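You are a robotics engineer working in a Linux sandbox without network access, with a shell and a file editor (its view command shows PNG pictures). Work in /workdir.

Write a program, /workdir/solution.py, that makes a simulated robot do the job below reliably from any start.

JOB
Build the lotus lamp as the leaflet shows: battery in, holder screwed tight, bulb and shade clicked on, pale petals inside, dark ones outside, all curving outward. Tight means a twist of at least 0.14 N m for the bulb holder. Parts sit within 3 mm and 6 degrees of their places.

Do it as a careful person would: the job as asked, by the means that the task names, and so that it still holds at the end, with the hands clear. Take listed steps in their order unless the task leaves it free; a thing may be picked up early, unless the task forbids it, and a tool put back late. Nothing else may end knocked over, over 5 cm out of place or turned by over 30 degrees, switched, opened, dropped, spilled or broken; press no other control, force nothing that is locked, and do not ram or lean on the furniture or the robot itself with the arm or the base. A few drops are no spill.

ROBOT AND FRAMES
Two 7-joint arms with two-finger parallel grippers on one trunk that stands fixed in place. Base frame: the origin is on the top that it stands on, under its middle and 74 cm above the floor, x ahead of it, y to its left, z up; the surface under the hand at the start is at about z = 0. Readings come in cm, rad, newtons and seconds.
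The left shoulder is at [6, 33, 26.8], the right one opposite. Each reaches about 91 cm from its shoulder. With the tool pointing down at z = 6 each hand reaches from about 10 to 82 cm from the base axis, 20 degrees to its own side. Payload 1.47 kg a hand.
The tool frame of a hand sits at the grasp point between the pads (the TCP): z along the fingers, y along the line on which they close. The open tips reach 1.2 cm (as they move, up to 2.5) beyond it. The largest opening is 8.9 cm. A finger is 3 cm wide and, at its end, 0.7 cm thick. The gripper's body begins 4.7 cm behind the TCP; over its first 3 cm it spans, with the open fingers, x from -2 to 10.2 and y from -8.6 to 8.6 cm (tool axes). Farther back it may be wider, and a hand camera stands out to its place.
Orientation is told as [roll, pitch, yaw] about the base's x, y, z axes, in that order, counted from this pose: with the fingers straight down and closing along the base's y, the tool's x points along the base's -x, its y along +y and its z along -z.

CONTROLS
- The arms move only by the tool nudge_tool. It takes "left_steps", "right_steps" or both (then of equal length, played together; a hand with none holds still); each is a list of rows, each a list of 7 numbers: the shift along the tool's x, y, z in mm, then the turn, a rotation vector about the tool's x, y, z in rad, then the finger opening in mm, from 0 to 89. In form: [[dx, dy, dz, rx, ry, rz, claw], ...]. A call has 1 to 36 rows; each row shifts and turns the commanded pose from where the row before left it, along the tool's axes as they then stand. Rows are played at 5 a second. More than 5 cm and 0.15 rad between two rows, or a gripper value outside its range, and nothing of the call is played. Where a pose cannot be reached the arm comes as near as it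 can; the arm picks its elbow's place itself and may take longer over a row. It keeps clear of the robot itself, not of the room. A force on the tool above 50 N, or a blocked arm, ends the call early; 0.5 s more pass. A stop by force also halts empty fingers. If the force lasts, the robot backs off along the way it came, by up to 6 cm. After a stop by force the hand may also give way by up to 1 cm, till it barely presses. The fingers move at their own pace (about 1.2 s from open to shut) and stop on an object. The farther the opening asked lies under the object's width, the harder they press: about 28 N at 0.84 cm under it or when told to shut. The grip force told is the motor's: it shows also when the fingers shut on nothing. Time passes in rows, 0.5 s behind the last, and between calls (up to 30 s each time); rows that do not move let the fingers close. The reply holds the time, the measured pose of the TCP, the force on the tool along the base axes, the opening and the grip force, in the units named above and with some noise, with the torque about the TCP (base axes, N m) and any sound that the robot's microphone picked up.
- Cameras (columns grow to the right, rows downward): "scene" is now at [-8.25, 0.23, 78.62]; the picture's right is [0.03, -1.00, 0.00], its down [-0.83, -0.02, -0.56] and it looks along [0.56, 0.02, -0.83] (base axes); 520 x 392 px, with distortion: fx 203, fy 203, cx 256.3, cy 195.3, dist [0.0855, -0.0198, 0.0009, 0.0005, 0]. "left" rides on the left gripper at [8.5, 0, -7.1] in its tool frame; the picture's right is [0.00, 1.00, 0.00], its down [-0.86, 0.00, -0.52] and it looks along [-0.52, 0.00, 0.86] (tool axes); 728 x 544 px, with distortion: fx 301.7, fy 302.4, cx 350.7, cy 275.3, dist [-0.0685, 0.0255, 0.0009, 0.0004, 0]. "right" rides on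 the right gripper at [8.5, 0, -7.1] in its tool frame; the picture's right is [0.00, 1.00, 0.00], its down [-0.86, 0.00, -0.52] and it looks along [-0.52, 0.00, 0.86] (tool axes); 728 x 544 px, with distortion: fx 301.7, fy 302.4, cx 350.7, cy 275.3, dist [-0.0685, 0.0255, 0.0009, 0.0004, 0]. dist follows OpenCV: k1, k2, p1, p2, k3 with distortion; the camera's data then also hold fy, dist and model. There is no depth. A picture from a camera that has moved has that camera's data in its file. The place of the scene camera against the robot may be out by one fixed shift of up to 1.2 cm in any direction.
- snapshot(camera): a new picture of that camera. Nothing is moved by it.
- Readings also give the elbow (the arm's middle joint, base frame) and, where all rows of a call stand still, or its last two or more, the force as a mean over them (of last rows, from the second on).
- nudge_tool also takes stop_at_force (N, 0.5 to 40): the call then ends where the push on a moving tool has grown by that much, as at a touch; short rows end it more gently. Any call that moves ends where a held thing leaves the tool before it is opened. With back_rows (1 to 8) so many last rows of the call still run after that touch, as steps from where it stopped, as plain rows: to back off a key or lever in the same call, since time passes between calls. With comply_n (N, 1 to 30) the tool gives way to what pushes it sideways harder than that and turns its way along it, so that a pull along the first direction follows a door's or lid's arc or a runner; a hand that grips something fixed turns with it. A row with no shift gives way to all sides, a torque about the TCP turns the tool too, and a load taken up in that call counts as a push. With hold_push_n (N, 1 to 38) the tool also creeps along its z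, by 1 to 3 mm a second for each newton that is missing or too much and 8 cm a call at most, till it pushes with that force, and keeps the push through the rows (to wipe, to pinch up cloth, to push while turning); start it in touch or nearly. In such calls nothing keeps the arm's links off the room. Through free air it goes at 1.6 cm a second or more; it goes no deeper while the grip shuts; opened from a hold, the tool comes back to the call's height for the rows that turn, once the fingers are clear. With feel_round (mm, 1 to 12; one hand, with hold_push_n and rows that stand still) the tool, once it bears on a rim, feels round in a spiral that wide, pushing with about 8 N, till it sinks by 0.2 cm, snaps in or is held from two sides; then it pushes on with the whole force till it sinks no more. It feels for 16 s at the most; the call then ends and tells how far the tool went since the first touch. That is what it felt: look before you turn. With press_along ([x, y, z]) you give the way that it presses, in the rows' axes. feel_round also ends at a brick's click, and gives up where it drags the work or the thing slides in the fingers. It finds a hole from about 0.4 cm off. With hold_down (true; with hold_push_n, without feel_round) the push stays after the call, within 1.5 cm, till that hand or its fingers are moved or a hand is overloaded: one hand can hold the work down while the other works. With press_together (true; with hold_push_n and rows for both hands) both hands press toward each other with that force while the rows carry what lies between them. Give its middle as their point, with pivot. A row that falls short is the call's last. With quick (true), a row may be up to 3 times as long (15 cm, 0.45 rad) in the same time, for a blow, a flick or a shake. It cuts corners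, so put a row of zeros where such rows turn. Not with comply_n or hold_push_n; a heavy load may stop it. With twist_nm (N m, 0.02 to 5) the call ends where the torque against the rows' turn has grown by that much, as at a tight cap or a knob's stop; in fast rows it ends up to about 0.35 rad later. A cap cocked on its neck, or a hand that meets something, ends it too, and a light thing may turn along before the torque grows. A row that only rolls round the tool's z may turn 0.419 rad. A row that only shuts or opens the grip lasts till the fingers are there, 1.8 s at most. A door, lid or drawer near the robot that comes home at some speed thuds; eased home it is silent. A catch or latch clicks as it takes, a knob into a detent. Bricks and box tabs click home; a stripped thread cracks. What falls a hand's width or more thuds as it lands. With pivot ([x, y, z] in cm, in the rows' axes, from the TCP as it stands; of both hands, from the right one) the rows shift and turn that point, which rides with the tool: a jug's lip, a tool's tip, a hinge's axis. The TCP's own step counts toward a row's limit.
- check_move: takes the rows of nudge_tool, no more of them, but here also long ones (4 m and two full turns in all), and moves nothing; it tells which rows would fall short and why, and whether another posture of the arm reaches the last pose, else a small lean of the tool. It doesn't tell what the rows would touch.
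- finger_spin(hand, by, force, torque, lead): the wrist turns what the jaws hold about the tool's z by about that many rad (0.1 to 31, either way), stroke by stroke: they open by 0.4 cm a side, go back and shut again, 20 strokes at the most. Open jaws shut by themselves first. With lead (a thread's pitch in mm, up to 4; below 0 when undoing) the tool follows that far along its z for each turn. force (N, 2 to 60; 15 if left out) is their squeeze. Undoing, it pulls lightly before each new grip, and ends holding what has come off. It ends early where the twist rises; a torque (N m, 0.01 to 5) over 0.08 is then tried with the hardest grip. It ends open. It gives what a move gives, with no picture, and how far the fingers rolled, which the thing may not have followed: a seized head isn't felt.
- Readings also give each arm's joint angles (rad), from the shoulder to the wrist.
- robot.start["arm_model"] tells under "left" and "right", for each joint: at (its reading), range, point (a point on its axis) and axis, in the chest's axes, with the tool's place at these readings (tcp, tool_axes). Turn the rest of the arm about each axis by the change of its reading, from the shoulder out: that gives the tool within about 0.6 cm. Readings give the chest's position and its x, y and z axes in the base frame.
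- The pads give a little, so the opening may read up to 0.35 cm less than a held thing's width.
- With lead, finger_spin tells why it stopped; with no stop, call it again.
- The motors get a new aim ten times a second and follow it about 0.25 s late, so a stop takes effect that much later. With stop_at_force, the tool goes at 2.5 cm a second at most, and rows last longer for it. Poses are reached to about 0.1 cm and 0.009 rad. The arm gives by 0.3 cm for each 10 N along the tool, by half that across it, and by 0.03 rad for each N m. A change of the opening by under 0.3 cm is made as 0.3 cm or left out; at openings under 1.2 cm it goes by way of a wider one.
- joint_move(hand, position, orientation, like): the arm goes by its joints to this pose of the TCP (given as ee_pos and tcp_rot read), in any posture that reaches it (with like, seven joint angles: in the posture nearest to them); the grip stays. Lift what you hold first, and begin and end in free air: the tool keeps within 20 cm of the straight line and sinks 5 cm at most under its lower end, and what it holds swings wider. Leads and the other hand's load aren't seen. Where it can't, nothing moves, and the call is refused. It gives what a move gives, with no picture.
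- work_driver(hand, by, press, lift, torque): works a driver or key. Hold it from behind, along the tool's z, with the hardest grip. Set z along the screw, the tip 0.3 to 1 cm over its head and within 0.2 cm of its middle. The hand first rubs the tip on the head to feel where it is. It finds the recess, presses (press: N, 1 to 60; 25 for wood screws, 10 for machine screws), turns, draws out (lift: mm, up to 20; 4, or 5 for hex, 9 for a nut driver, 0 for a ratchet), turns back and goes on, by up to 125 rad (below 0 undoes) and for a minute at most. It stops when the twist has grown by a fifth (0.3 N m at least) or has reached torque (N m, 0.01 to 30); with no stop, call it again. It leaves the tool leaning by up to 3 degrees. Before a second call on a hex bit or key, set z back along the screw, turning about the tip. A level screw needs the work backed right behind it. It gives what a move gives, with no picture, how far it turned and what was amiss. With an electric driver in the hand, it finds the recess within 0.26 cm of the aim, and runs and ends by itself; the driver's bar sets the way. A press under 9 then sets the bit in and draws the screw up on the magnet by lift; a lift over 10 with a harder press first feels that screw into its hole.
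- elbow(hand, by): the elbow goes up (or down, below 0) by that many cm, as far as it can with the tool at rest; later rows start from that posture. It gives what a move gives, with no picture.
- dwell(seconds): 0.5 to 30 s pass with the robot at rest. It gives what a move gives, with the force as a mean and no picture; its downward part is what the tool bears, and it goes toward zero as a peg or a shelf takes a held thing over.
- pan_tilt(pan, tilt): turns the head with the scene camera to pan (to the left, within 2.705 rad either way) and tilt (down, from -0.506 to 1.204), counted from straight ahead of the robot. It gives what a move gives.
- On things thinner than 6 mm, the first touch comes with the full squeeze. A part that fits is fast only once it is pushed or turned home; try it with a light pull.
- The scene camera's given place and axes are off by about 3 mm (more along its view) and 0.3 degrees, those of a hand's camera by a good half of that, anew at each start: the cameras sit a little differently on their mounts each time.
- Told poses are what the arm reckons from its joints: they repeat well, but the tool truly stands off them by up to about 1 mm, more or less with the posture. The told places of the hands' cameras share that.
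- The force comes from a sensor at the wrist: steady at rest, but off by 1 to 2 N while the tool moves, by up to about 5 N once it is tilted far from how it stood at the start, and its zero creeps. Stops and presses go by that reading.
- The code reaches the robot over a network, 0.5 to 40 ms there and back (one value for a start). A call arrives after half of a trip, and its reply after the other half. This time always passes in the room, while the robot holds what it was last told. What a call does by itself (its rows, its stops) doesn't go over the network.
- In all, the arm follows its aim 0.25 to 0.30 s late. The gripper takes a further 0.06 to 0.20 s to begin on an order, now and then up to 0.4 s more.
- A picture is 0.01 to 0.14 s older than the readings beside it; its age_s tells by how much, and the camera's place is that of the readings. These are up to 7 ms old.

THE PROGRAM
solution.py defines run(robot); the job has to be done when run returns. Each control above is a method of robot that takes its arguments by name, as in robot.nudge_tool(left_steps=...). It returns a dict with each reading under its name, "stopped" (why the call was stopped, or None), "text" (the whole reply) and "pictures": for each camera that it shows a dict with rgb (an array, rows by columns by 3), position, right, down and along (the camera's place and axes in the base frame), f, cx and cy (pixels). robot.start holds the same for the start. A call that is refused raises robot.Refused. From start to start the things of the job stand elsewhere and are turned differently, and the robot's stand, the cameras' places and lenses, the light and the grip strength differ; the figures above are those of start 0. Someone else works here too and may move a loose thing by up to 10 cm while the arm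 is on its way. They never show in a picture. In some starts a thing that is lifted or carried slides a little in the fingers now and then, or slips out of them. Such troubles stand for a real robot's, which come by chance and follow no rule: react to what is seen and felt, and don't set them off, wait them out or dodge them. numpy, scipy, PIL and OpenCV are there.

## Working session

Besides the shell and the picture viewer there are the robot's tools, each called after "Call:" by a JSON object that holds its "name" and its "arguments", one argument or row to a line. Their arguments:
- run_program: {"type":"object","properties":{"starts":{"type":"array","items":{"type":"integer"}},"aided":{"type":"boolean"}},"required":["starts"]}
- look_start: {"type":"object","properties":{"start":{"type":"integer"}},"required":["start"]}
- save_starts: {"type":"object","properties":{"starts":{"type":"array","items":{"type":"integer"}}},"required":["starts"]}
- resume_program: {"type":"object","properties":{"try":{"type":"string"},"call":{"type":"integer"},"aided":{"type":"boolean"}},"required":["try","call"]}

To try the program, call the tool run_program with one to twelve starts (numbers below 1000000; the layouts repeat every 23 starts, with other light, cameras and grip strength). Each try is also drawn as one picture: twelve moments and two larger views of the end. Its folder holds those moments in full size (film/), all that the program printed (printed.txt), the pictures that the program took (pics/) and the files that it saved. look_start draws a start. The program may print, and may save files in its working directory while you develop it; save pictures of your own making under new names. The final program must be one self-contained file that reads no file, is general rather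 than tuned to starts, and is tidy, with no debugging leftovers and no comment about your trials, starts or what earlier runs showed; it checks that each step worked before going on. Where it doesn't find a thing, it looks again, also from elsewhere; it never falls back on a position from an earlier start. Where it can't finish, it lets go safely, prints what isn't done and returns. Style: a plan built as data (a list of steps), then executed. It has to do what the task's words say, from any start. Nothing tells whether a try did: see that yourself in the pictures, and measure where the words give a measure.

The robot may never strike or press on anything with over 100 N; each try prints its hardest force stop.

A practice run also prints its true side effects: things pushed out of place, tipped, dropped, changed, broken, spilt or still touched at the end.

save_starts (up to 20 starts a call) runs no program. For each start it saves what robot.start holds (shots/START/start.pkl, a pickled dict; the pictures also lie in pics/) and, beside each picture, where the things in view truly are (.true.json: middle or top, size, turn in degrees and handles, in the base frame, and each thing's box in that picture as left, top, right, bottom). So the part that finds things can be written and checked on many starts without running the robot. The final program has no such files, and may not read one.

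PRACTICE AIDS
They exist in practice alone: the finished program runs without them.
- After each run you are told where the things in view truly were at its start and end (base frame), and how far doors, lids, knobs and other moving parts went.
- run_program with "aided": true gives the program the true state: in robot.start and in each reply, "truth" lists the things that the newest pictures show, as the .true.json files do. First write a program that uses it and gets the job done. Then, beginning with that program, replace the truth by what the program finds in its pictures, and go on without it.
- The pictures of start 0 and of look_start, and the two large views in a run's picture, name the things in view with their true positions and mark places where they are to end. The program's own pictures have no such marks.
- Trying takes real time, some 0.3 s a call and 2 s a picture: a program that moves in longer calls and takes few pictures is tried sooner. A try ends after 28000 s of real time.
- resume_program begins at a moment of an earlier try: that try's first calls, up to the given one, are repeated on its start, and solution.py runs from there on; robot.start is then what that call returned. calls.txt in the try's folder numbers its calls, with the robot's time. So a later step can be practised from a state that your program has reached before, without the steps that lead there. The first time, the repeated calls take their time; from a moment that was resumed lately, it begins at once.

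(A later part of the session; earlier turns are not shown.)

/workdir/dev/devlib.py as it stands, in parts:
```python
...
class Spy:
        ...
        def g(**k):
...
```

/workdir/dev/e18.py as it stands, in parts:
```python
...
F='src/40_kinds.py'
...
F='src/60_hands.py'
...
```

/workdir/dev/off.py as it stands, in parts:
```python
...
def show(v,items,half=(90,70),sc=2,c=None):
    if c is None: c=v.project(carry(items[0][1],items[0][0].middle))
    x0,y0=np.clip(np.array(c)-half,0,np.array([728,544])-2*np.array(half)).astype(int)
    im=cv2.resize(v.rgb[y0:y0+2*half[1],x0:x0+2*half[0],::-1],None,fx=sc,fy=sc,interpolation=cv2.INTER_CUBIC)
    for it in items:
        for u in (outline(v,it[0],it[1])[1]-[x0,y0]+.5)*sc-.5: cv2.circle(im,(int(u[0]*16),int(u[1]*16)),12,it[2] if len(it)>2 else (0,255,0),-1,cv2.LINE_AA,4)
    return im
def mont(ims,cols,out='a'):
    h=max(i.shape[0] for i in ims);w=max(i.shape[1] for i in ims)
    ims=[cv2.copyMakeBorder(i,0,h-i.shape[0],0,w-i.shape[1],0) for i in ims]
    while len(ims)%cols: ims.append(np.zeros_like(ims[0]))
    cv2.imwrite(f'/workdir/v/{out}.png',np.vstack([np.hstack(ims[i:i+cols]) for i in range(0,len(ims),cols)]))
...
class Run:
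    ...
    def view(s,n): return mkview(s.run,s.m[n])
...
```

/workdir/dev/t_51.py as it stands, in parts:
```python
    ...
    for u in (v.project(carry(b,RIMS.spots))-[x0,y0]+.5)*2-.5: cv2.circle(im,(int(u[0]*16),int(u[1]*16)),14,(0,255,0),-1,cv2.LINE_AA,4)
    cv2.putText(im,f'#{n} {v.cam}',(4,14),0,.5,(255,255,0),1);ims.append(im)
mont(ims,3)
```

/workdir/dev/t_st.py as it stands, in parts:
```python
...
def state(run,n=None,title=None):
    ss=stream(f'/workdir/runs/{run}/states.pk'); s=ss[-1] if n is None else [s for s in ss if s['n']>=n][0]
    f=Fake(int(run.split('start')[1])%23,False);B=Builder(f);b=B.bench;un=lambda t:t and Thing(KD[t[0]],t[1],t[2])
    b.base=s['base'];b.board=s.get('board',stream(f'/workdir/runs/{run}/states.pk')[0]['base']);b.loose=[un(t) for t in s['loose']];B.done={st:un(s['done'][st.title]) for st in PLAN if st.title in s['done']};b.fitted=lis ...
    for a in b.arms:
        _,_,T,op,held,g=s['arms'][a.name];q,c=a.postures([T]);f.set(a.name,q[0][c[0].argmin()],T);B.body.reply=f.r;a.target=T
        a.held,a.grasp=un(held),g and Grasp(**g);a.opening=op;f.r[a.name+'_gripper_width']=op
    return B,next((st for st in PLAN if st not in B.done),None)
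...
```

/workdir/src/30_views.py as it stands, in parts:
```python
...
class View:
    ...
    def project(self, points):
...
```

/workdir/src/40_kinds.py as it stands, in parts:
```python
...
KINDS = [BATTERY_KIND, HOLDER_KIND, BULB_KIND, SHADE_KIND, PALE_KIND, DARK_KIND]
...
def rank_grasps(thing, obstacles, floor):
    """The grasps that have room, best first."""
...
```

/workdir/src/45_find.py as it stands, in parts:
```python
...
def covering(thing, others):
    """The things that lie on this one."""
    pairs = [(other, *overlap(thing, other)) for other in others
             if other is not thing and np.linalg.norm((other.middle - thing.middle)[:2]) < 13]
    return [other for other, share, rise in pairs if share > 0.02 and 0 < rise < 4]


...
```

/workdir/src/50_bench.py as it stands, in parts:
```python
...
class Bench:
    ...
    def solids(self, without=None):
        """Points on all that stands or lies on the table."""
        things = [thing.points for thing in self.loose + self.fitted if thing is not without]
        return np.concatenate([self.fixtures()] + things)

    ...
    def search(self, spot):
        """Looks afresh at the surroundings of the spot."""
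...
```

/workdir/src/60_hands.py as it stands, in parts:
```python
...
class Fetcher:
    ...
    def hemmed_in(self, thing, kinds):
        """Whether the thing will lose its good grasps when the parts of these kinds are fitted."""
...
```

View /workdir/v/a.png

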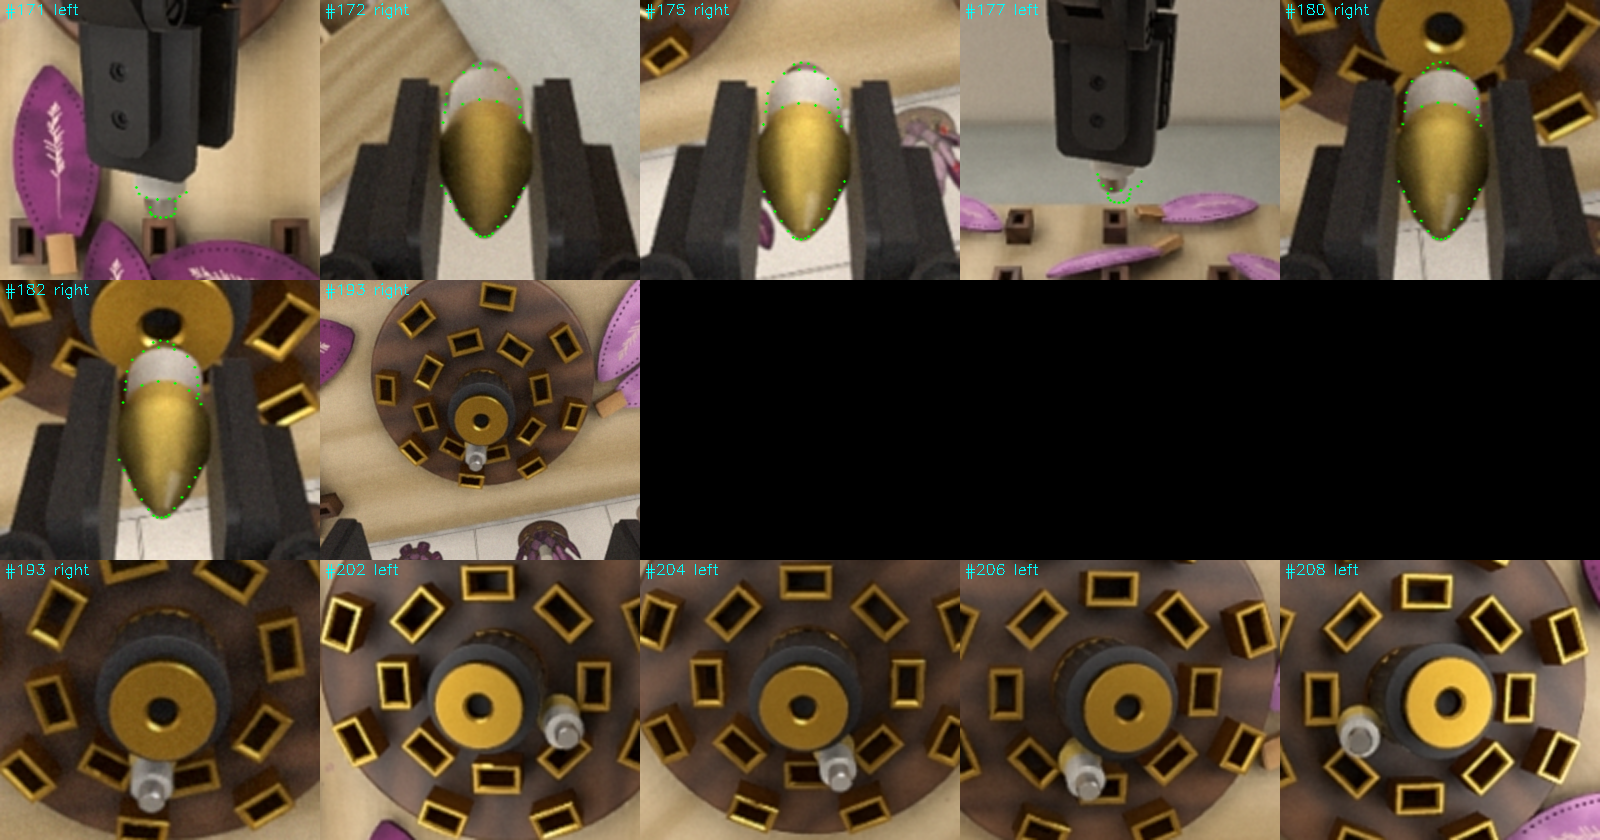

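```bash
cd /workdir; python3 - <<'E'
import glob,re,numpy as np,collections
cnt=collections.Counter()
for f in sorted(glob.glob('/workdir/runs/04[0456]_*/log.txt')):
    if '240' in f or '130' in f: continue
    L=open(f).read().split('\n');kind=''
    for i,l in enumerate(L):
        if l.startswith('RES ===='): kind=l[9:13]
        if l.startswith('RES   lowered') or 'does not go in' in l and '!!!!' in l: cnt[kind]+=1
        if l.startswith('RES feel_round'):
            t0=float(re.search(r' t([\d.]+)',[x for x in L[i-4:i] if x.startswith('#')][-1])[1]);t1=float(re.search(r' t([\d.]+)',L[i+1])[1])
            nxt=next((x for x in L[i:] if x.startswith(('RES ====','RES !!!!','RES end'))),'')
            print(f[14:26],kind,L[i-1][10:32],f'{t1-t0:.0f}s',L[i+1].split('touch:')[-1][:60],L[i+2][13:35] if 'lowered' in L[i+2] else '',nxt[4:60] if '!!!!' in nxt else 'ok')
print(cnt)
E
```

```text
040_start119 bulb  [ 0.04 -0.01  1.03] F 3s  [-0.1, 0.08, -0.57] | stopped in row 3 (left hand): it sank  [-0.09  0.05  0.11] F ok
040_start119 dark  [-0.06  0.07  2.19] F 3s  [0.07, 0.04, -1.55] | stopped in row 3 (right hand): it san  [-0.03  0.1   0.18] F ok
040_start124 batt  [-0.04 -0.03  1.96] F 3s  [-0.01, -0.02, -1.45] | stopped in row 3 (right hand): it s  [0.03 0.02 0.64] F[-0 ok
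040_start125 batt  [0.1  0.11 2.01] F[1. 3s  [0.0, 0.0, -1.49] | stopped in row 3 (right hand): it sank   [-0.21 -0.05  0.64] F ok
040_start126 hold  [0.02 0.03 1.01] F[ 0 17s  [-0.33, 0.42, -0.53]  [-0.43  0.36  0.92] F !!!! Misfit the holder does not come tight at its height
044_start125 batt  [-0.04  0.01  2.17] F 3s  [-0.16, -0.1, -1.74] | stopped in row 3 (right hand): it sa  [-0.16  0.01  0.6 ] F ok
044_start139 hold  [0.05 0.03 1.13] F[-1 4s  [-0.16, -0.1, -0.65] | stopped in row 3 (right hand): it sa  [-0.05 -0.04  0.97] F ok
045_start232 dark  [ 0.06 -0.1   2.09] F 5s  [-0.26, 0.04, -1.6] | stopped in row 3 (right hand): it san  [-0.02  0.1   0.06] F ok
045_start233 bulb  [0.01 0.01 0.97] F[-2 3s  [0.04, -0.1, -0.59] | stopped in row 3 (right hand): it san  [0.02 0.15 0.01] F[ 0 ok
045_start236 dark  [0.02 0.05 2.42] F[-0 17s  [0.4, 0.2, -0.14]  !!!! Misfit the dark petal does not go in 
045_start236 dark  [ 0.01 -0.01  2.08] F 4s  [-0.15, -0.09, -1.64] | stopped in row 3 (right hand): it s  [-0.06  0.01  0.05] F ok
045_start236 dark  [-0.08  0.1   2.15] F 4s  [-0.19, 0.03, -1.69] | stopped in row 3 (right hand): it sa  [0.   0.23 0.05] F[ 0 ok
045_start236 dark  [ 0.05 -0.02  2.67] F 16s  [0.17, -0.73, -1.82] | stopped in row 3 (right hand): it sa  !!!! Misfit the dark petal does not go in 
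045_start239 bulb  [-0.01  0.02  1.06] F 5s  [0.13, -0.09, -0.66] | stopped in row 3 (right hand): it sa  [-0.06 -0.18  0.03] F ok
045_start239 dark  [-0.03 -0.03  2.08] F 4s  [-0.15, 0.07, -1.61] | stopped in row 3 (right hand): it sa  [-0.01  0.02  0.07] F ok
045_start239 dark  [-0.04  0.05  2.12] F 4s  [-0.04, -0.01, -1.58] | stopped in row 3 (right hand): it s  [0.   0.1  0.08] F[ 1 ok
045_start241 bulb  [-0.03 -0.02  1.01] F 3s  [-0.03, -0.06, -0.63] | stopped in row 3 (right hand): it s  [ 0.05 -0.05  0.04] F ok
045_start244 dark  [-0.07  0.    2.15] F 5s  [-0.14, 0.02, -1.66] | stopped in row 3 (left hand): it san  [0.03 0.13 0.07] F[0. ok
045_start245 bulb  [0.08 0.01 1.05] F[-2 10s  [0.12, 0.22, -0.75] | stopped in row 3 (right hand): it san  [-0.15  0.46 -0.05] F ok
045_start245 dark  [-0.08  0.07  2.12] F 3s  [-0.12, -0.13, -1.62] | stopped in row 3 (right hand): it s  [0.07 0.07 0.11] F[ 0 ok
045_start249 bulb  [ 0.04 -0.01  0.9 ] F 17s  [-0.24, -0.07, -0.48]  [-0.   -0.17  0.08] F !!!! Misfit the bulb does not click 
045_start249 pale  [-0.01  0.05  2.52] F 4s  [-0.19, 0.08, -1.65] | stopped in row 3 (left hand): it san  !!!! Misfit the pale petal does not go in 
045_start249 dark  [-0.01  0.04  2.07] F 3s  [-0.07, 0.1, -1.59] | stopped in row 3 (right hand): it san  [0.04 0.06 0.04] F[-1 ok
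045_start250 batt  [-0.09  0.05  1.92] F 3s  [0.03, 0.12, -1.47] | stopped in row 3 (right hand): it san  [ 0.09 -0.17  0.62] F ok
045_start250 bulb  [ 0.08 -0.03  1.11] F 3s  [-0.03, 0.05, -0.54] | stopped in row 3 (right hand): it sa  [-0.03  0.1   0.23] F ok
046_start460 pale  [ 0.04 -0.02  2.03] F 3s  [-0.03, 0.06, -1.57] | stopped in row 3 (left hand): it san  [ 0.04  0.   -0.  ] F ok
046_start460 dark  [0.03 0.04 2.28] F[0. 3s  [0.08, 0.21, -1.63] | stopped in row 3 (right hand): it san  [-0.01  0.13  0.23] F ok
046_start460 dark  [0.02 0.04 2.25] F[-2 4s  [-0.13, 0.09, -1.61] | stopped in row 3 (right hand): it sa  [-0.01  0.1   0.19] F ok
046_start460 dark  [-0.03 -0.03  2.16] F 18s  [-0.76, -0.1, -0.36]  [ 0.37  0.54 -0.13] F ok
046_start460 dark  [0.05 0.08 2.3 ] F[-0 3s  [0.09, 0.19, -1.64] | stopped in row 3 (right hand): it san  [-0.07  0.13  0.26] F ok
046_start460 dark  [-0.06 -0.05  2.3 ] F 3s  [-0.07, 0.06, -1.64] | stopped in row 3 (left hand): it san  [-0.14  0.13  0.22] F ok
046_start460 dark  [ 0.08 -0.    2.13] F 4s  [-0.31, -0.11, -1.64] | stopped in row 3 (right hand): it s  [-0.    0.02  0.08] F ok
046_start461 dark  [-0.05  0.08  2.  ] F 3s  [-0.06, -0.03, -1.57] | stopped in row 3 (right hand): it s  [ 0.05  0.08 -0.01] F ok
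046_start464 pale  [-0.04  0.04  2.38] F 4s  [-0.26, 0.11, -1.64] | stopped in row 3 (left hand): it san  [-0.09  0.13  0.28] F ok
046_start464 pale  [0.05 0.06 2.42] F[-1 4s  [-0.19, 0.18, -1.59] | stopped in row 3 (left hand): it san  [-0.03  0.19  0.34] F ok
046_start464 dark  [0.11 0.02 2.37] F[ 1 3s  [0.24, 0.07, -1.68] | stopped in row 3 (right hand): it san  [-0.2   0.27  0.22] F ok
046_start467 dark  [-0.07  0.01  2.26] F 2s  [-0.11, 0.01, -1.57] | stopped in row 3 (left hand): it san  [-0.08  0.1   0.26] F ok
046_start468 batt  [-0.01  0.03  1.97] F 3s  [0.01, 0.02, -1.7] | stopped in row 3 (right hand): it sank  [-0.03  0.01  0.43] F ok
046_start472 bulb  [0.02 0.01 1.26] F[-2 2s  [-0.02, 0.08, -0.57] | stopped in row 3 (right hand): it sa  [-0.07  0.06  0.3 ] F ok
046_start472 dark  [-0.06  0.09  2.36] F 4s  [-0.04, 0.11, -1.66] | stopped in row 3 (right hand): it sa  [-0.08  0.14  0.28] F ok
046_start472 dark  [-0.01  0.01  2.26] F 4s  [-0.14, -0.09, -1.65] | stopped in row 3 (right hand): it s  [-0.05  0.05  0.2 ] F ok
046_start473 bulb  [-0.02 -0.01  0.85] F 2s  [0.06, 0.01, -0.57] | stopped in row 3 (right hand): it san  [-0.05  0.08 -0.05] F ok
046_start473 pale  [-0.01 -0.07  2.05] F 3s  [-0.05, 0.07, -1.59] | stopped in row 3 (left hand): it san  [ 0.01 -0.    0.03] F ok
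046_start473 dark  [ 0.07 -0.13  2.4 ] F 6s  [0.28, 0.02, -1.67] | stopped in row 3 (left hand): it sank  [-0.04  0.28  0.26] F ok
046_start477 pale  [ 0.03 -0.02  2.69] F 6s  [0.02, 0.22, -1.71] | stopped in row 3 (left hand): it sank  !!!! Misfit the pale petal does not go in 
046_start477 dark  [-0.04  0.09  2.34] F 4s  [-0.07, 0.12, -1.68] | stopped in row 3 (right hand): it sa  [-0.09  0.34  0.16] F ok
046_start481 bulb  [ 0.04 -0.    1.1 ] F 3s  [-0.01, -0.06, -0.61] | stopped in row 3 (right hand): it s  [0.05 0.06 0.16] F[ 0 ok
046_start481 dark  [0.06 0.   1.99] F[ 0 4s  [-0.05, -0.15, -1.63] | stopped in row 3 (right hand): it s  [ 0.01  0.02 -0.03] F ok
046_start482 bulb  [0.02 0.02 0.91] F[-1 17s  [-0.53, -0.33, -0.76]  [ 0.14 -0.56 -0.22] F !!!! Changed the bulb does not click 
Counter({'pale': 185, 'dark': 176, 'hold': 78, 'batt': 36, 'bulb': 27, 'shad': 24})
```

```bash
cd /workdir/dev; python3 - <<'E'
from off import *
R=Run('046_start481');last=None
for n,m in R.m.items():
    c=[np.round(t['centre'],1).tolist() for t in m['truth'] or [] if t['name'][:4]=='dark' and t['centre'][0]>55 and abs(t['centre'][1])<20]
    if c!=last and 600<n<900: print(n,c)
    last=c
E
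grep -v -E "best_of|snap " ../runs/046_start481/log.txt | awk '/==== dark petal in socket 2/{p=1} p{print} /RES stock/{if(p)exit}' | sed -E 's/ q\[[^]]*\]//' | cut -c1-150; grep -i -E "thud|heard" ../runs/046_start481/log.txt | sed -E 's/ q\[[^]]*\]//'| cut -c1-200 | tail
```

```text
665 [[62.7, 5.4, 1.6], [56.4, 9.2, 2.2]]
726 []
872 [[60.0, -11.8, 1.6]]
891 []
RES ==== dark petal in socket 2 t1271.5 n843 cpu132
RES pick right dark petal [62.72  5.56  1.47] w5.3/6.7 at[-0.   -0.25  5.26] tilt0.02 m0.97 endFalse
#844 t1275.0 joint R [60.98, 5.74, 14.26] [0.016, 0.0, 3.095] F[2.1, -0.7, 0.3] w8.84 g0.0 T0.0  
RES   pick s0.02 fill0.00 d[ 0.    0.01 -0.  ] r[ 0. -0.  0.] err[ 9.83 -0.03 -7.63] dtilt68 dyaw-25
dark petal in socket 2: the dark petal is not where it was
RES !!!! Changed the dark petal is not where it was 
#846 t1278.1 joint R [40.05, -37.99, 28.0] [0.003, 0.001, 2.803] F[2.2, -1.0, 0.4] w8.84 g0.1 T0.0  
#847 t1280.1 joint L [49.76, 3.52, 21.17] [-0.316, 0.456, 2.248] F[-0.4, 1.2, 0.1] w8.88 g0.0 T-0.09  
#849 t1281.3 nudge L [58.29, 3.58, 21.49] [-0.183, 0.354, 2.297] F[-0.3, 0.9, 0.2] w8.88 g0.1 T-0.06  
#851 t1283.1 nudge L [56.74, 11.51, 20.88] [0.129, 0.476, -3.094] F[-0.2, 1.3, 0.0] w8.88 g0.0 T-0.1  
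#853 t1284.9 nudge L [49.81, 7.62, 21.18] [0.314, 0.454, -2.251] F[-0.1, 1.4, 0.0] w8.88 g0.0 T-0.13  
RES stock [62.72  5.56] [0, 0, 0, 0, 0, 3] cpu134 mem245
#216 t371.6 nudge R [44.02, 1.99, 14.08] [0.0, 0.01, -2.328] F[-0.1, -1.0, 14.8] w0.0 g21.7 T0.0  heard: snap
#319 t550.1 nudge R [43.97, 1.89, 16.11] [-0.018, 0.0, 2.59] F[-0.7, -1.7, 17.7] w0.0 g22.6 T0.0  heard: snap
#662 t1028.7 joint R [38.54, 16.81, 17.93] [-0.042, -0.009, 2.644] F[1.8, -1.2, -0.1] w1.6 g0.0 T0.01  heard: thud
#720 t1112.3 nudge L [57.2, 15.8, 3.58] [0.037, 0.0, -1.677] F[-0.1, 0.5, 0.0] w1.72 g5.0 T-0.01  heard: thud
#721 t1113.3 nudge L [57.2, 15.81, 3.57] [0.037, 0.0, -1.677] F[0.0, 0.7, 0.0] w1.72 g12.6 T-0.01  heard: thud
```

```bash
cd /workdir; cat runs/04[56]_*/log.txt | grep "feel_round'" | sed -E 's/.*first touch: \[[^]]*\]//' | cut -c1-200 | sort | uniq -c; grep -v -E "best_of|snap " runs/046_start481/log.txt | awk '/^#70[6-9]|^#71[0-9]/{p=1} p{print} /^#725/{exit}' | sed -E 's/ q\[[^]]*\]//; s/the commanded pose now lies.*//' | cut -c1-190; grep -E "RES pick" runs/046_start481/log.txt | tail -9; cd dev; python3 -c "
from off import *
R=Run('046_start481');print([n for n in R.m if 655<n<730])"
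```

```text
      9 
     16  | stopped in row 3 (left hand): it sank and bears again, or is held from two sides; the commanded pose is now the measured one
     29  | stopped in row 3 (right hand): it sank and bears again, or is held from two sides; the commanded pose is now the measured one
#706 t1090.9 nudge L [54.72, 6.41, 16.71] [0.211, -0.007, 1.977] F[0.1, 0.6, 0.0] w0.52 g26.4 T0.01  
#707 t1094.4 nudge L [54.75, 6.37, 14.52] [0.213, -0.005, 1.977] F[-0.1, 0.1, 0.9] w0.52 g26.8 T0.03 {'stop_at_force': 4} stopped in row 14 (left hand): the force on the tool changed by as m
RES   feel short0.55 F[-0.1  0.1  0.9]
#708 t1095.3 nudge L [54.76, 6.38, 14.51] [0.213, -0.005, 1.977] F[0.0, 0.6, 3.7] w0.52 g26.3 T0.0  
RES   bear [ 0.03 -0.01  0.54] F[0.  0.6 3.7]
RES   lowered [0.02 0.01 0.1 ] F[0.  0.6 3.7] w0.52
#709 t1096.9 nudge L [54.68, 6.42, 14.36] [0.213, -0.005, 1.977] F[0.0, 0.6, -0.1] w1.68 g0.1 T0.0  
#710 t1098.5 nudge L [55.69, 6.82, 19.25] [0.213, -0.005, 1.977] F[-0.1, 0.4, -0.1] w1.68 g0.1 T0.01  
#711 t1099.8 nudge L [55.71, 6.81, 23.24] [0.211, -0.002, 1.979] F[0.0, 0.5, -0.2] w8.84 g0.1 T0.01  
RES base moved [ 0.03  0.01 -0.  ] [-0.  0. -0.] 
RES   in_place s0.82 fill0.73 d[ 0.13  0.08 -0.04] r[-1.  1. -1.] err[-0.02 -0.05  0.08] dtilt-1 dyaw-1
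RES ==== dark petal in socket 3 t1099.8 n712 cpu125
RES pick left dark petal [56.49  9.07  2.21] w1.9/3.3 at[-0.45 -1.77  0.68] tilt0.00 m1.57 endFalse
#713 t1104.2 joint L [57.29, 15.69, 14.45] [0.0, -0.002, -1.667] F[-0.1, 0.6, 0.0] w8.84 g0.1 T-0.01  
RES   pick s0.83 fill0.85 d[-0.15  0.02  0.  ] r[0. 1. 2.] err[-0.06 -0.11  0.01] dtilt0 dyaw-0
RES   pick s0.45 fill0.83 d[-0.07 -0.2  -0.47] r[4. 4. 3.] err[-0.02 -0.34 -0.78] dtilt40 dyaw-177
#715 t1105.8 nudge L [57.3, 15.69, 14.45] [0.0, -0.002, -1.667] F[0.1, 0.6, 0.1] w3.28 g0.0 T-0.01  
#716 t1107.1 nudge L [56.96, 15.82, 7.93] [0.031, 0.0, -1.677] F[0.1, 0.8, 0.0] w3.28 g0.0 T-0.02  
RES   pick s0.82 fill0.87 d[0.02 0.04 0.11] r[-0.  0.  0.] err[-0.04 -0.07  0.12] dtilt0 dyaw-0
RES   pick s0.40 fill0.82 d[-0.11 -0.25 -0.37] r[ 1.  6. 12.] err[-0.04 -0.36 -0.58] dtilt37 dyaw-178
#718 t1108.0 nudge L [57.09, 15.82, 7.09] [0.031, 0.0, -1.677] F[-0.1, 0.8, 0.0] w3.28 g0.0 T-0.01  
#719 t1111.1 nudge L [57.18, 15.79, 3.58] [0.031, 0.0, -1.677] F[0.1, 0.7, -0.1] w3.28 g0.1 T-0.02 {'stop_at_force': 4} 
RES   feel short0.00 F[ 0.1  0.7 -0.1]
#720 t1112.3 nudge L [57.2, 15.8, 3.58] [0.037, 0.0, -1.677] F[-0.1, 0.5, 0.0] w1.72 g5.0 T-0.01  heard: thud
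#721 t1113.3 nudge L [57.2, 15.81, 3.57] [0.037, 0.0, -1.677] F[0.0, 0.7, 0.0] w1.72 g12.6 T-0.01  heard: thud
RES   squeeze True w1.72/1.90 g12.6
#722 t1114.6 nudge L [57.19, 15.82, 5.57] [0.037, 0.002, -1.677] F[0.2, 0.8, -0.1] w1.72 g12.1 T-0.01 {'stop_at_force': 7} 
#723 t1115.8 nudge L [57.28, 15.78, 15.36] [0.002, 0.0, -1.67] F[0.1, 0.9, -0.4] w1.72 g12.6 T0.01  
RES hand_over
#724 t1117.7 joint L [51.37, 24.47, 26.42] [-0.007, -0.118, -1.575] F[0.1, 0.7, -0.3] w1.72 g12.4 T0.0  
#725 t1118.9 joint L [43.43, 28.8, 20.06] [-0.037, -0.34, -1.506] F[0.0, 0.6, -0.4] w1.72 g13.3 T-0.01  
RES pick left dark petal [56.49  9.07  2.21] w1.9/3.3 at[-0.45 -1.77  0.68] tilt0.00 m1.57 endFalse
RES pick left dark petal [52.79 25.91  3.03] w5.7/7.1 at[-0.21  1.25  6.29] tilt0.03 m1.53 endFalse
RES pick left dark petal [49.7  43.56  1.32] w1.6/2.4 at[ 0.   -1.37  0.67] tilt0.02 m1.24 endFalse
RES pick left dark petal [49.59 43.87  1.32] w5.4/6.8 at[-0.    1.33  8.96] tilt0.06 m1.38 endFalse
RES pick right dark petal [62.72  5.56  1.47] w5.3/6.7 at[-0.   -0.25  5.26] tilt0.02 m0.97 endFalse
RES pick left dark petal [59.15 46.73  1.11] w1.6/3.0 at[-0.   -2.03  0.99] tilt0.05 m1.98 endFalse
RES pick right dark petal [ 59.97 -11.86   1.66] w1.6/3.0 at[-0.   -2.16  0.73] tilt0.03 m1.79 endFalse
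RES pick left dark petal [33.89 50.11  0.77] w1.6/3.0 at[-0.   -2.14  0.71] tilt0.04 m1.81 endFalse
RES pick left dark petal [31.13 24.56  1.62] w5.3/6.7 at[ 0.   -0.13  5.24] tilt0.03 m1.01 endFalse
[656, 665, 667, 669, 671, 676, 679, 687, 690, 697, 698, 702, 704, 712, 714, 717, 726, 729]
```

```bash
cd /workdir/dev; python3 - <<'E'
from off import *
R=Run('046_start481');ims=[]
for n in (671,702,712,714,717,845):
    v=R.view(n);im=show(v,[],(130,110),2,v.project(np.array([61,7,1.5])));cv2.putText(im,f'#{n} {v.cam}',(4,14),0,.5,(255,255,0),1);ims.append(im)
mont(ims,3)
E
```

```text
(no output)
```

View /workdir/v/a.png

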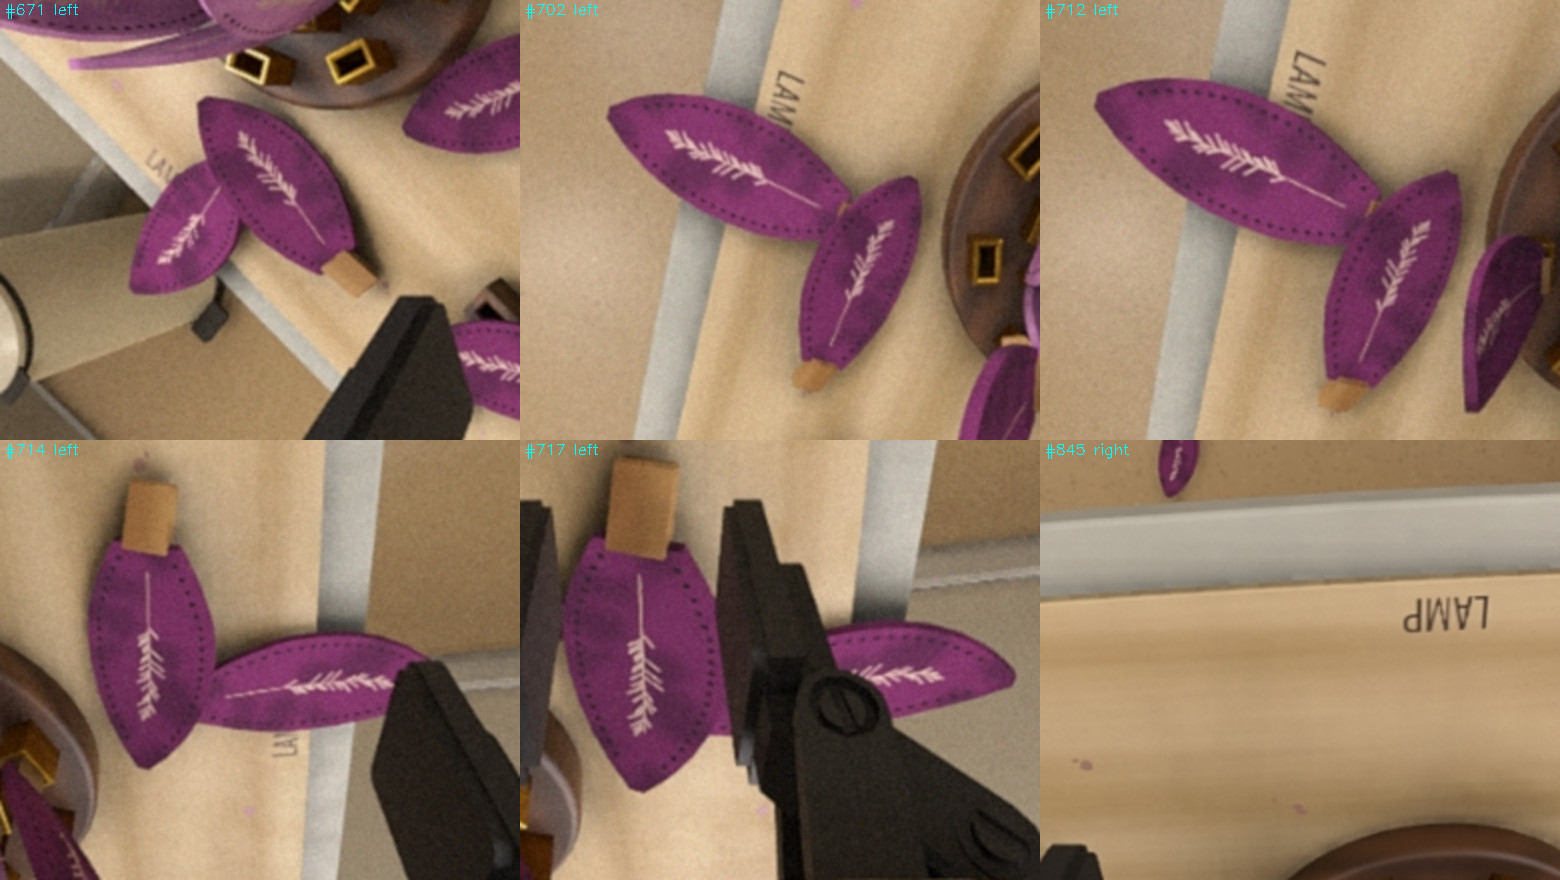

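```bash
cd /workdir; grep -E "====|!!!!|put_down|RES pick|RES stock" runs/046_start477/log.txt | cut -c5-120 | awk '/dark petal in socket 1 t/{p=1} p{print} /socket 8 t14/{exit}'; cd dev; cat > t_56.py <<'E'
exec(open('t_st.py').read())
run=sys.argv[1];c=np.array(list(map(float,sys.argv[2].split(','))))
for n in sys.argv[3:]:
    B,st=state(run,int(n));b=B.bench;F=B.fetcher;print(n,st.title)
    for t in b.loose:
        if np.linalg.norm(t.middle[:2]-c)<9:
            gs=rank_grasps(t,b.solids(t),b.floor)
            print('  ',t.kind.name,t.middle,f's{t.support:.2f}','hemmed',F.hemmed_in(t,KINDS),'covers',[o.middle for o in covering(t,b.loose)],np.round([g.merit for g in gs[:3]],2))
E
python3 t_56.py 046_start477 55,10 631 680 740 810 870 916
```

```text
==== dark petal in socket 1 t979.8 n631 cpu83
pick right dark petal [49.87 18.51  2.5 ] w1.8/3.2 at[-0.89 -1.55  0.69] tilt0.00 m0.98 endFalse
!!!! Trouble the dark petal has slipped out of the right hand 
stock [43.29 17.41] [0, 0, 0, 0, 0, 9] cpu87 mem244
pick right dark petal [49.72 18.17  2.4 ] w5.2/6.6 at[-0.72  0.82  5.05] tilt0.00 m0.69 endFalse
==== dark petal in socket 3 t1079.4 n693 cpu91
pick left dark petal [38.01 19.25  2.46] w1.8/3.2 at[-0.9  -1.59  0.71] tilt0.00 m1.38 endFalse
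==== dark petal in socket 5 t1136.4 n733 cpu93
pick left dark petal [59.54 13.88  2.05] w1.9/3.3 at[ 0.36 -1.61  1.05] tilt0.00 m1.68 endFalse
==== dark petal in socket 7 t1190.3 n772 cpu94
pick left dark petal [57.31 48.24  1.18] w1.6/3.0 at[-0.   -1.82  0.85] tilt0.06 m2.20 endFalse
==== dark petal in socket 2 t1244.3 n810 cpu96
pick left dark petal [35.04 39.74  2.24] w2.0/3.4 at[ 0.43 -1.77  1.08] tilt0.00 m0.91 endFalse
put_down {'across': True}
stock [ 59.88 -12.  ] [0, 0, 0, 0, 0, 5] cpu100 mem244
pick right dark petal [ 59.75 -12.25   1.57] w1.6/3.0 at[ 0.   -2.13  0.69] tilt0.02 m1.28 endFalse
==== dark petal in socket 4 t1336.6 n875 cpu102
pick left dark petal [50.72 44.11  1.35] w5.4/6.8 at[-0.    1.3   8.96] tilt0.08 m1.31 endFalse
==== dark petal in socket 6 t1393.6 n916 cpu105
pick left dark petal [35.25 38.49  2.02] w5.4/6.8 at[-0.19  1.82  9.1 ] tilt0.00 m1.17 endFalse
!!!! Changed the dark petal is not where it was 
stock [35.25 38.49] [0, 0, 0, 0, 0, 2] cpu107 mem244
pick left dark petal [31.63 30.56  1.66] w1.6/3.0 at[ 0.   -1.99  0.6 ] tilt0.03 m1.97 endFalse
==== dark petal in socket 8 t1465.5 n965 cpu108
631 dark petal in socket 1
   dark petal [59.45 13.84  2.24] s0.75 hemmed False covers [] [1.5  1.45 1.37]
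   dark petal [55.04 10.31  1.74] s0.78 hemmed True covers [array([59.45, 13.84,  2.24])] [1.34 1.33 1.28]
680 dark petal in socket 1
   dark petal [54.99 10.3   1.94] s0.69 hemmed True covers [array([59.54, 13.88,  2.05])] [1.1  0.97 0.96]
   dark petal [59.54 13.88  2.05] s0.78 hemmed False covers [] [1.68 1.54 1.48]
740 dark petal in socket 5
   dark petal [54.99 10.3   1.94] s0.69 hemmed True covers [] []
810 dark petal in socket 2
   dark petal [54.99 10.3   1.94] s0.69 hemmed True covers [] []
870 dark petal in socket 4
   dark petal [54.99 10.3   1.94] s0.69 hemmed True covers [] []
916 dark petal in socket 6
   dark petal [54.99 10.3   1.94] s0.69 hemmed True covers [] []
```

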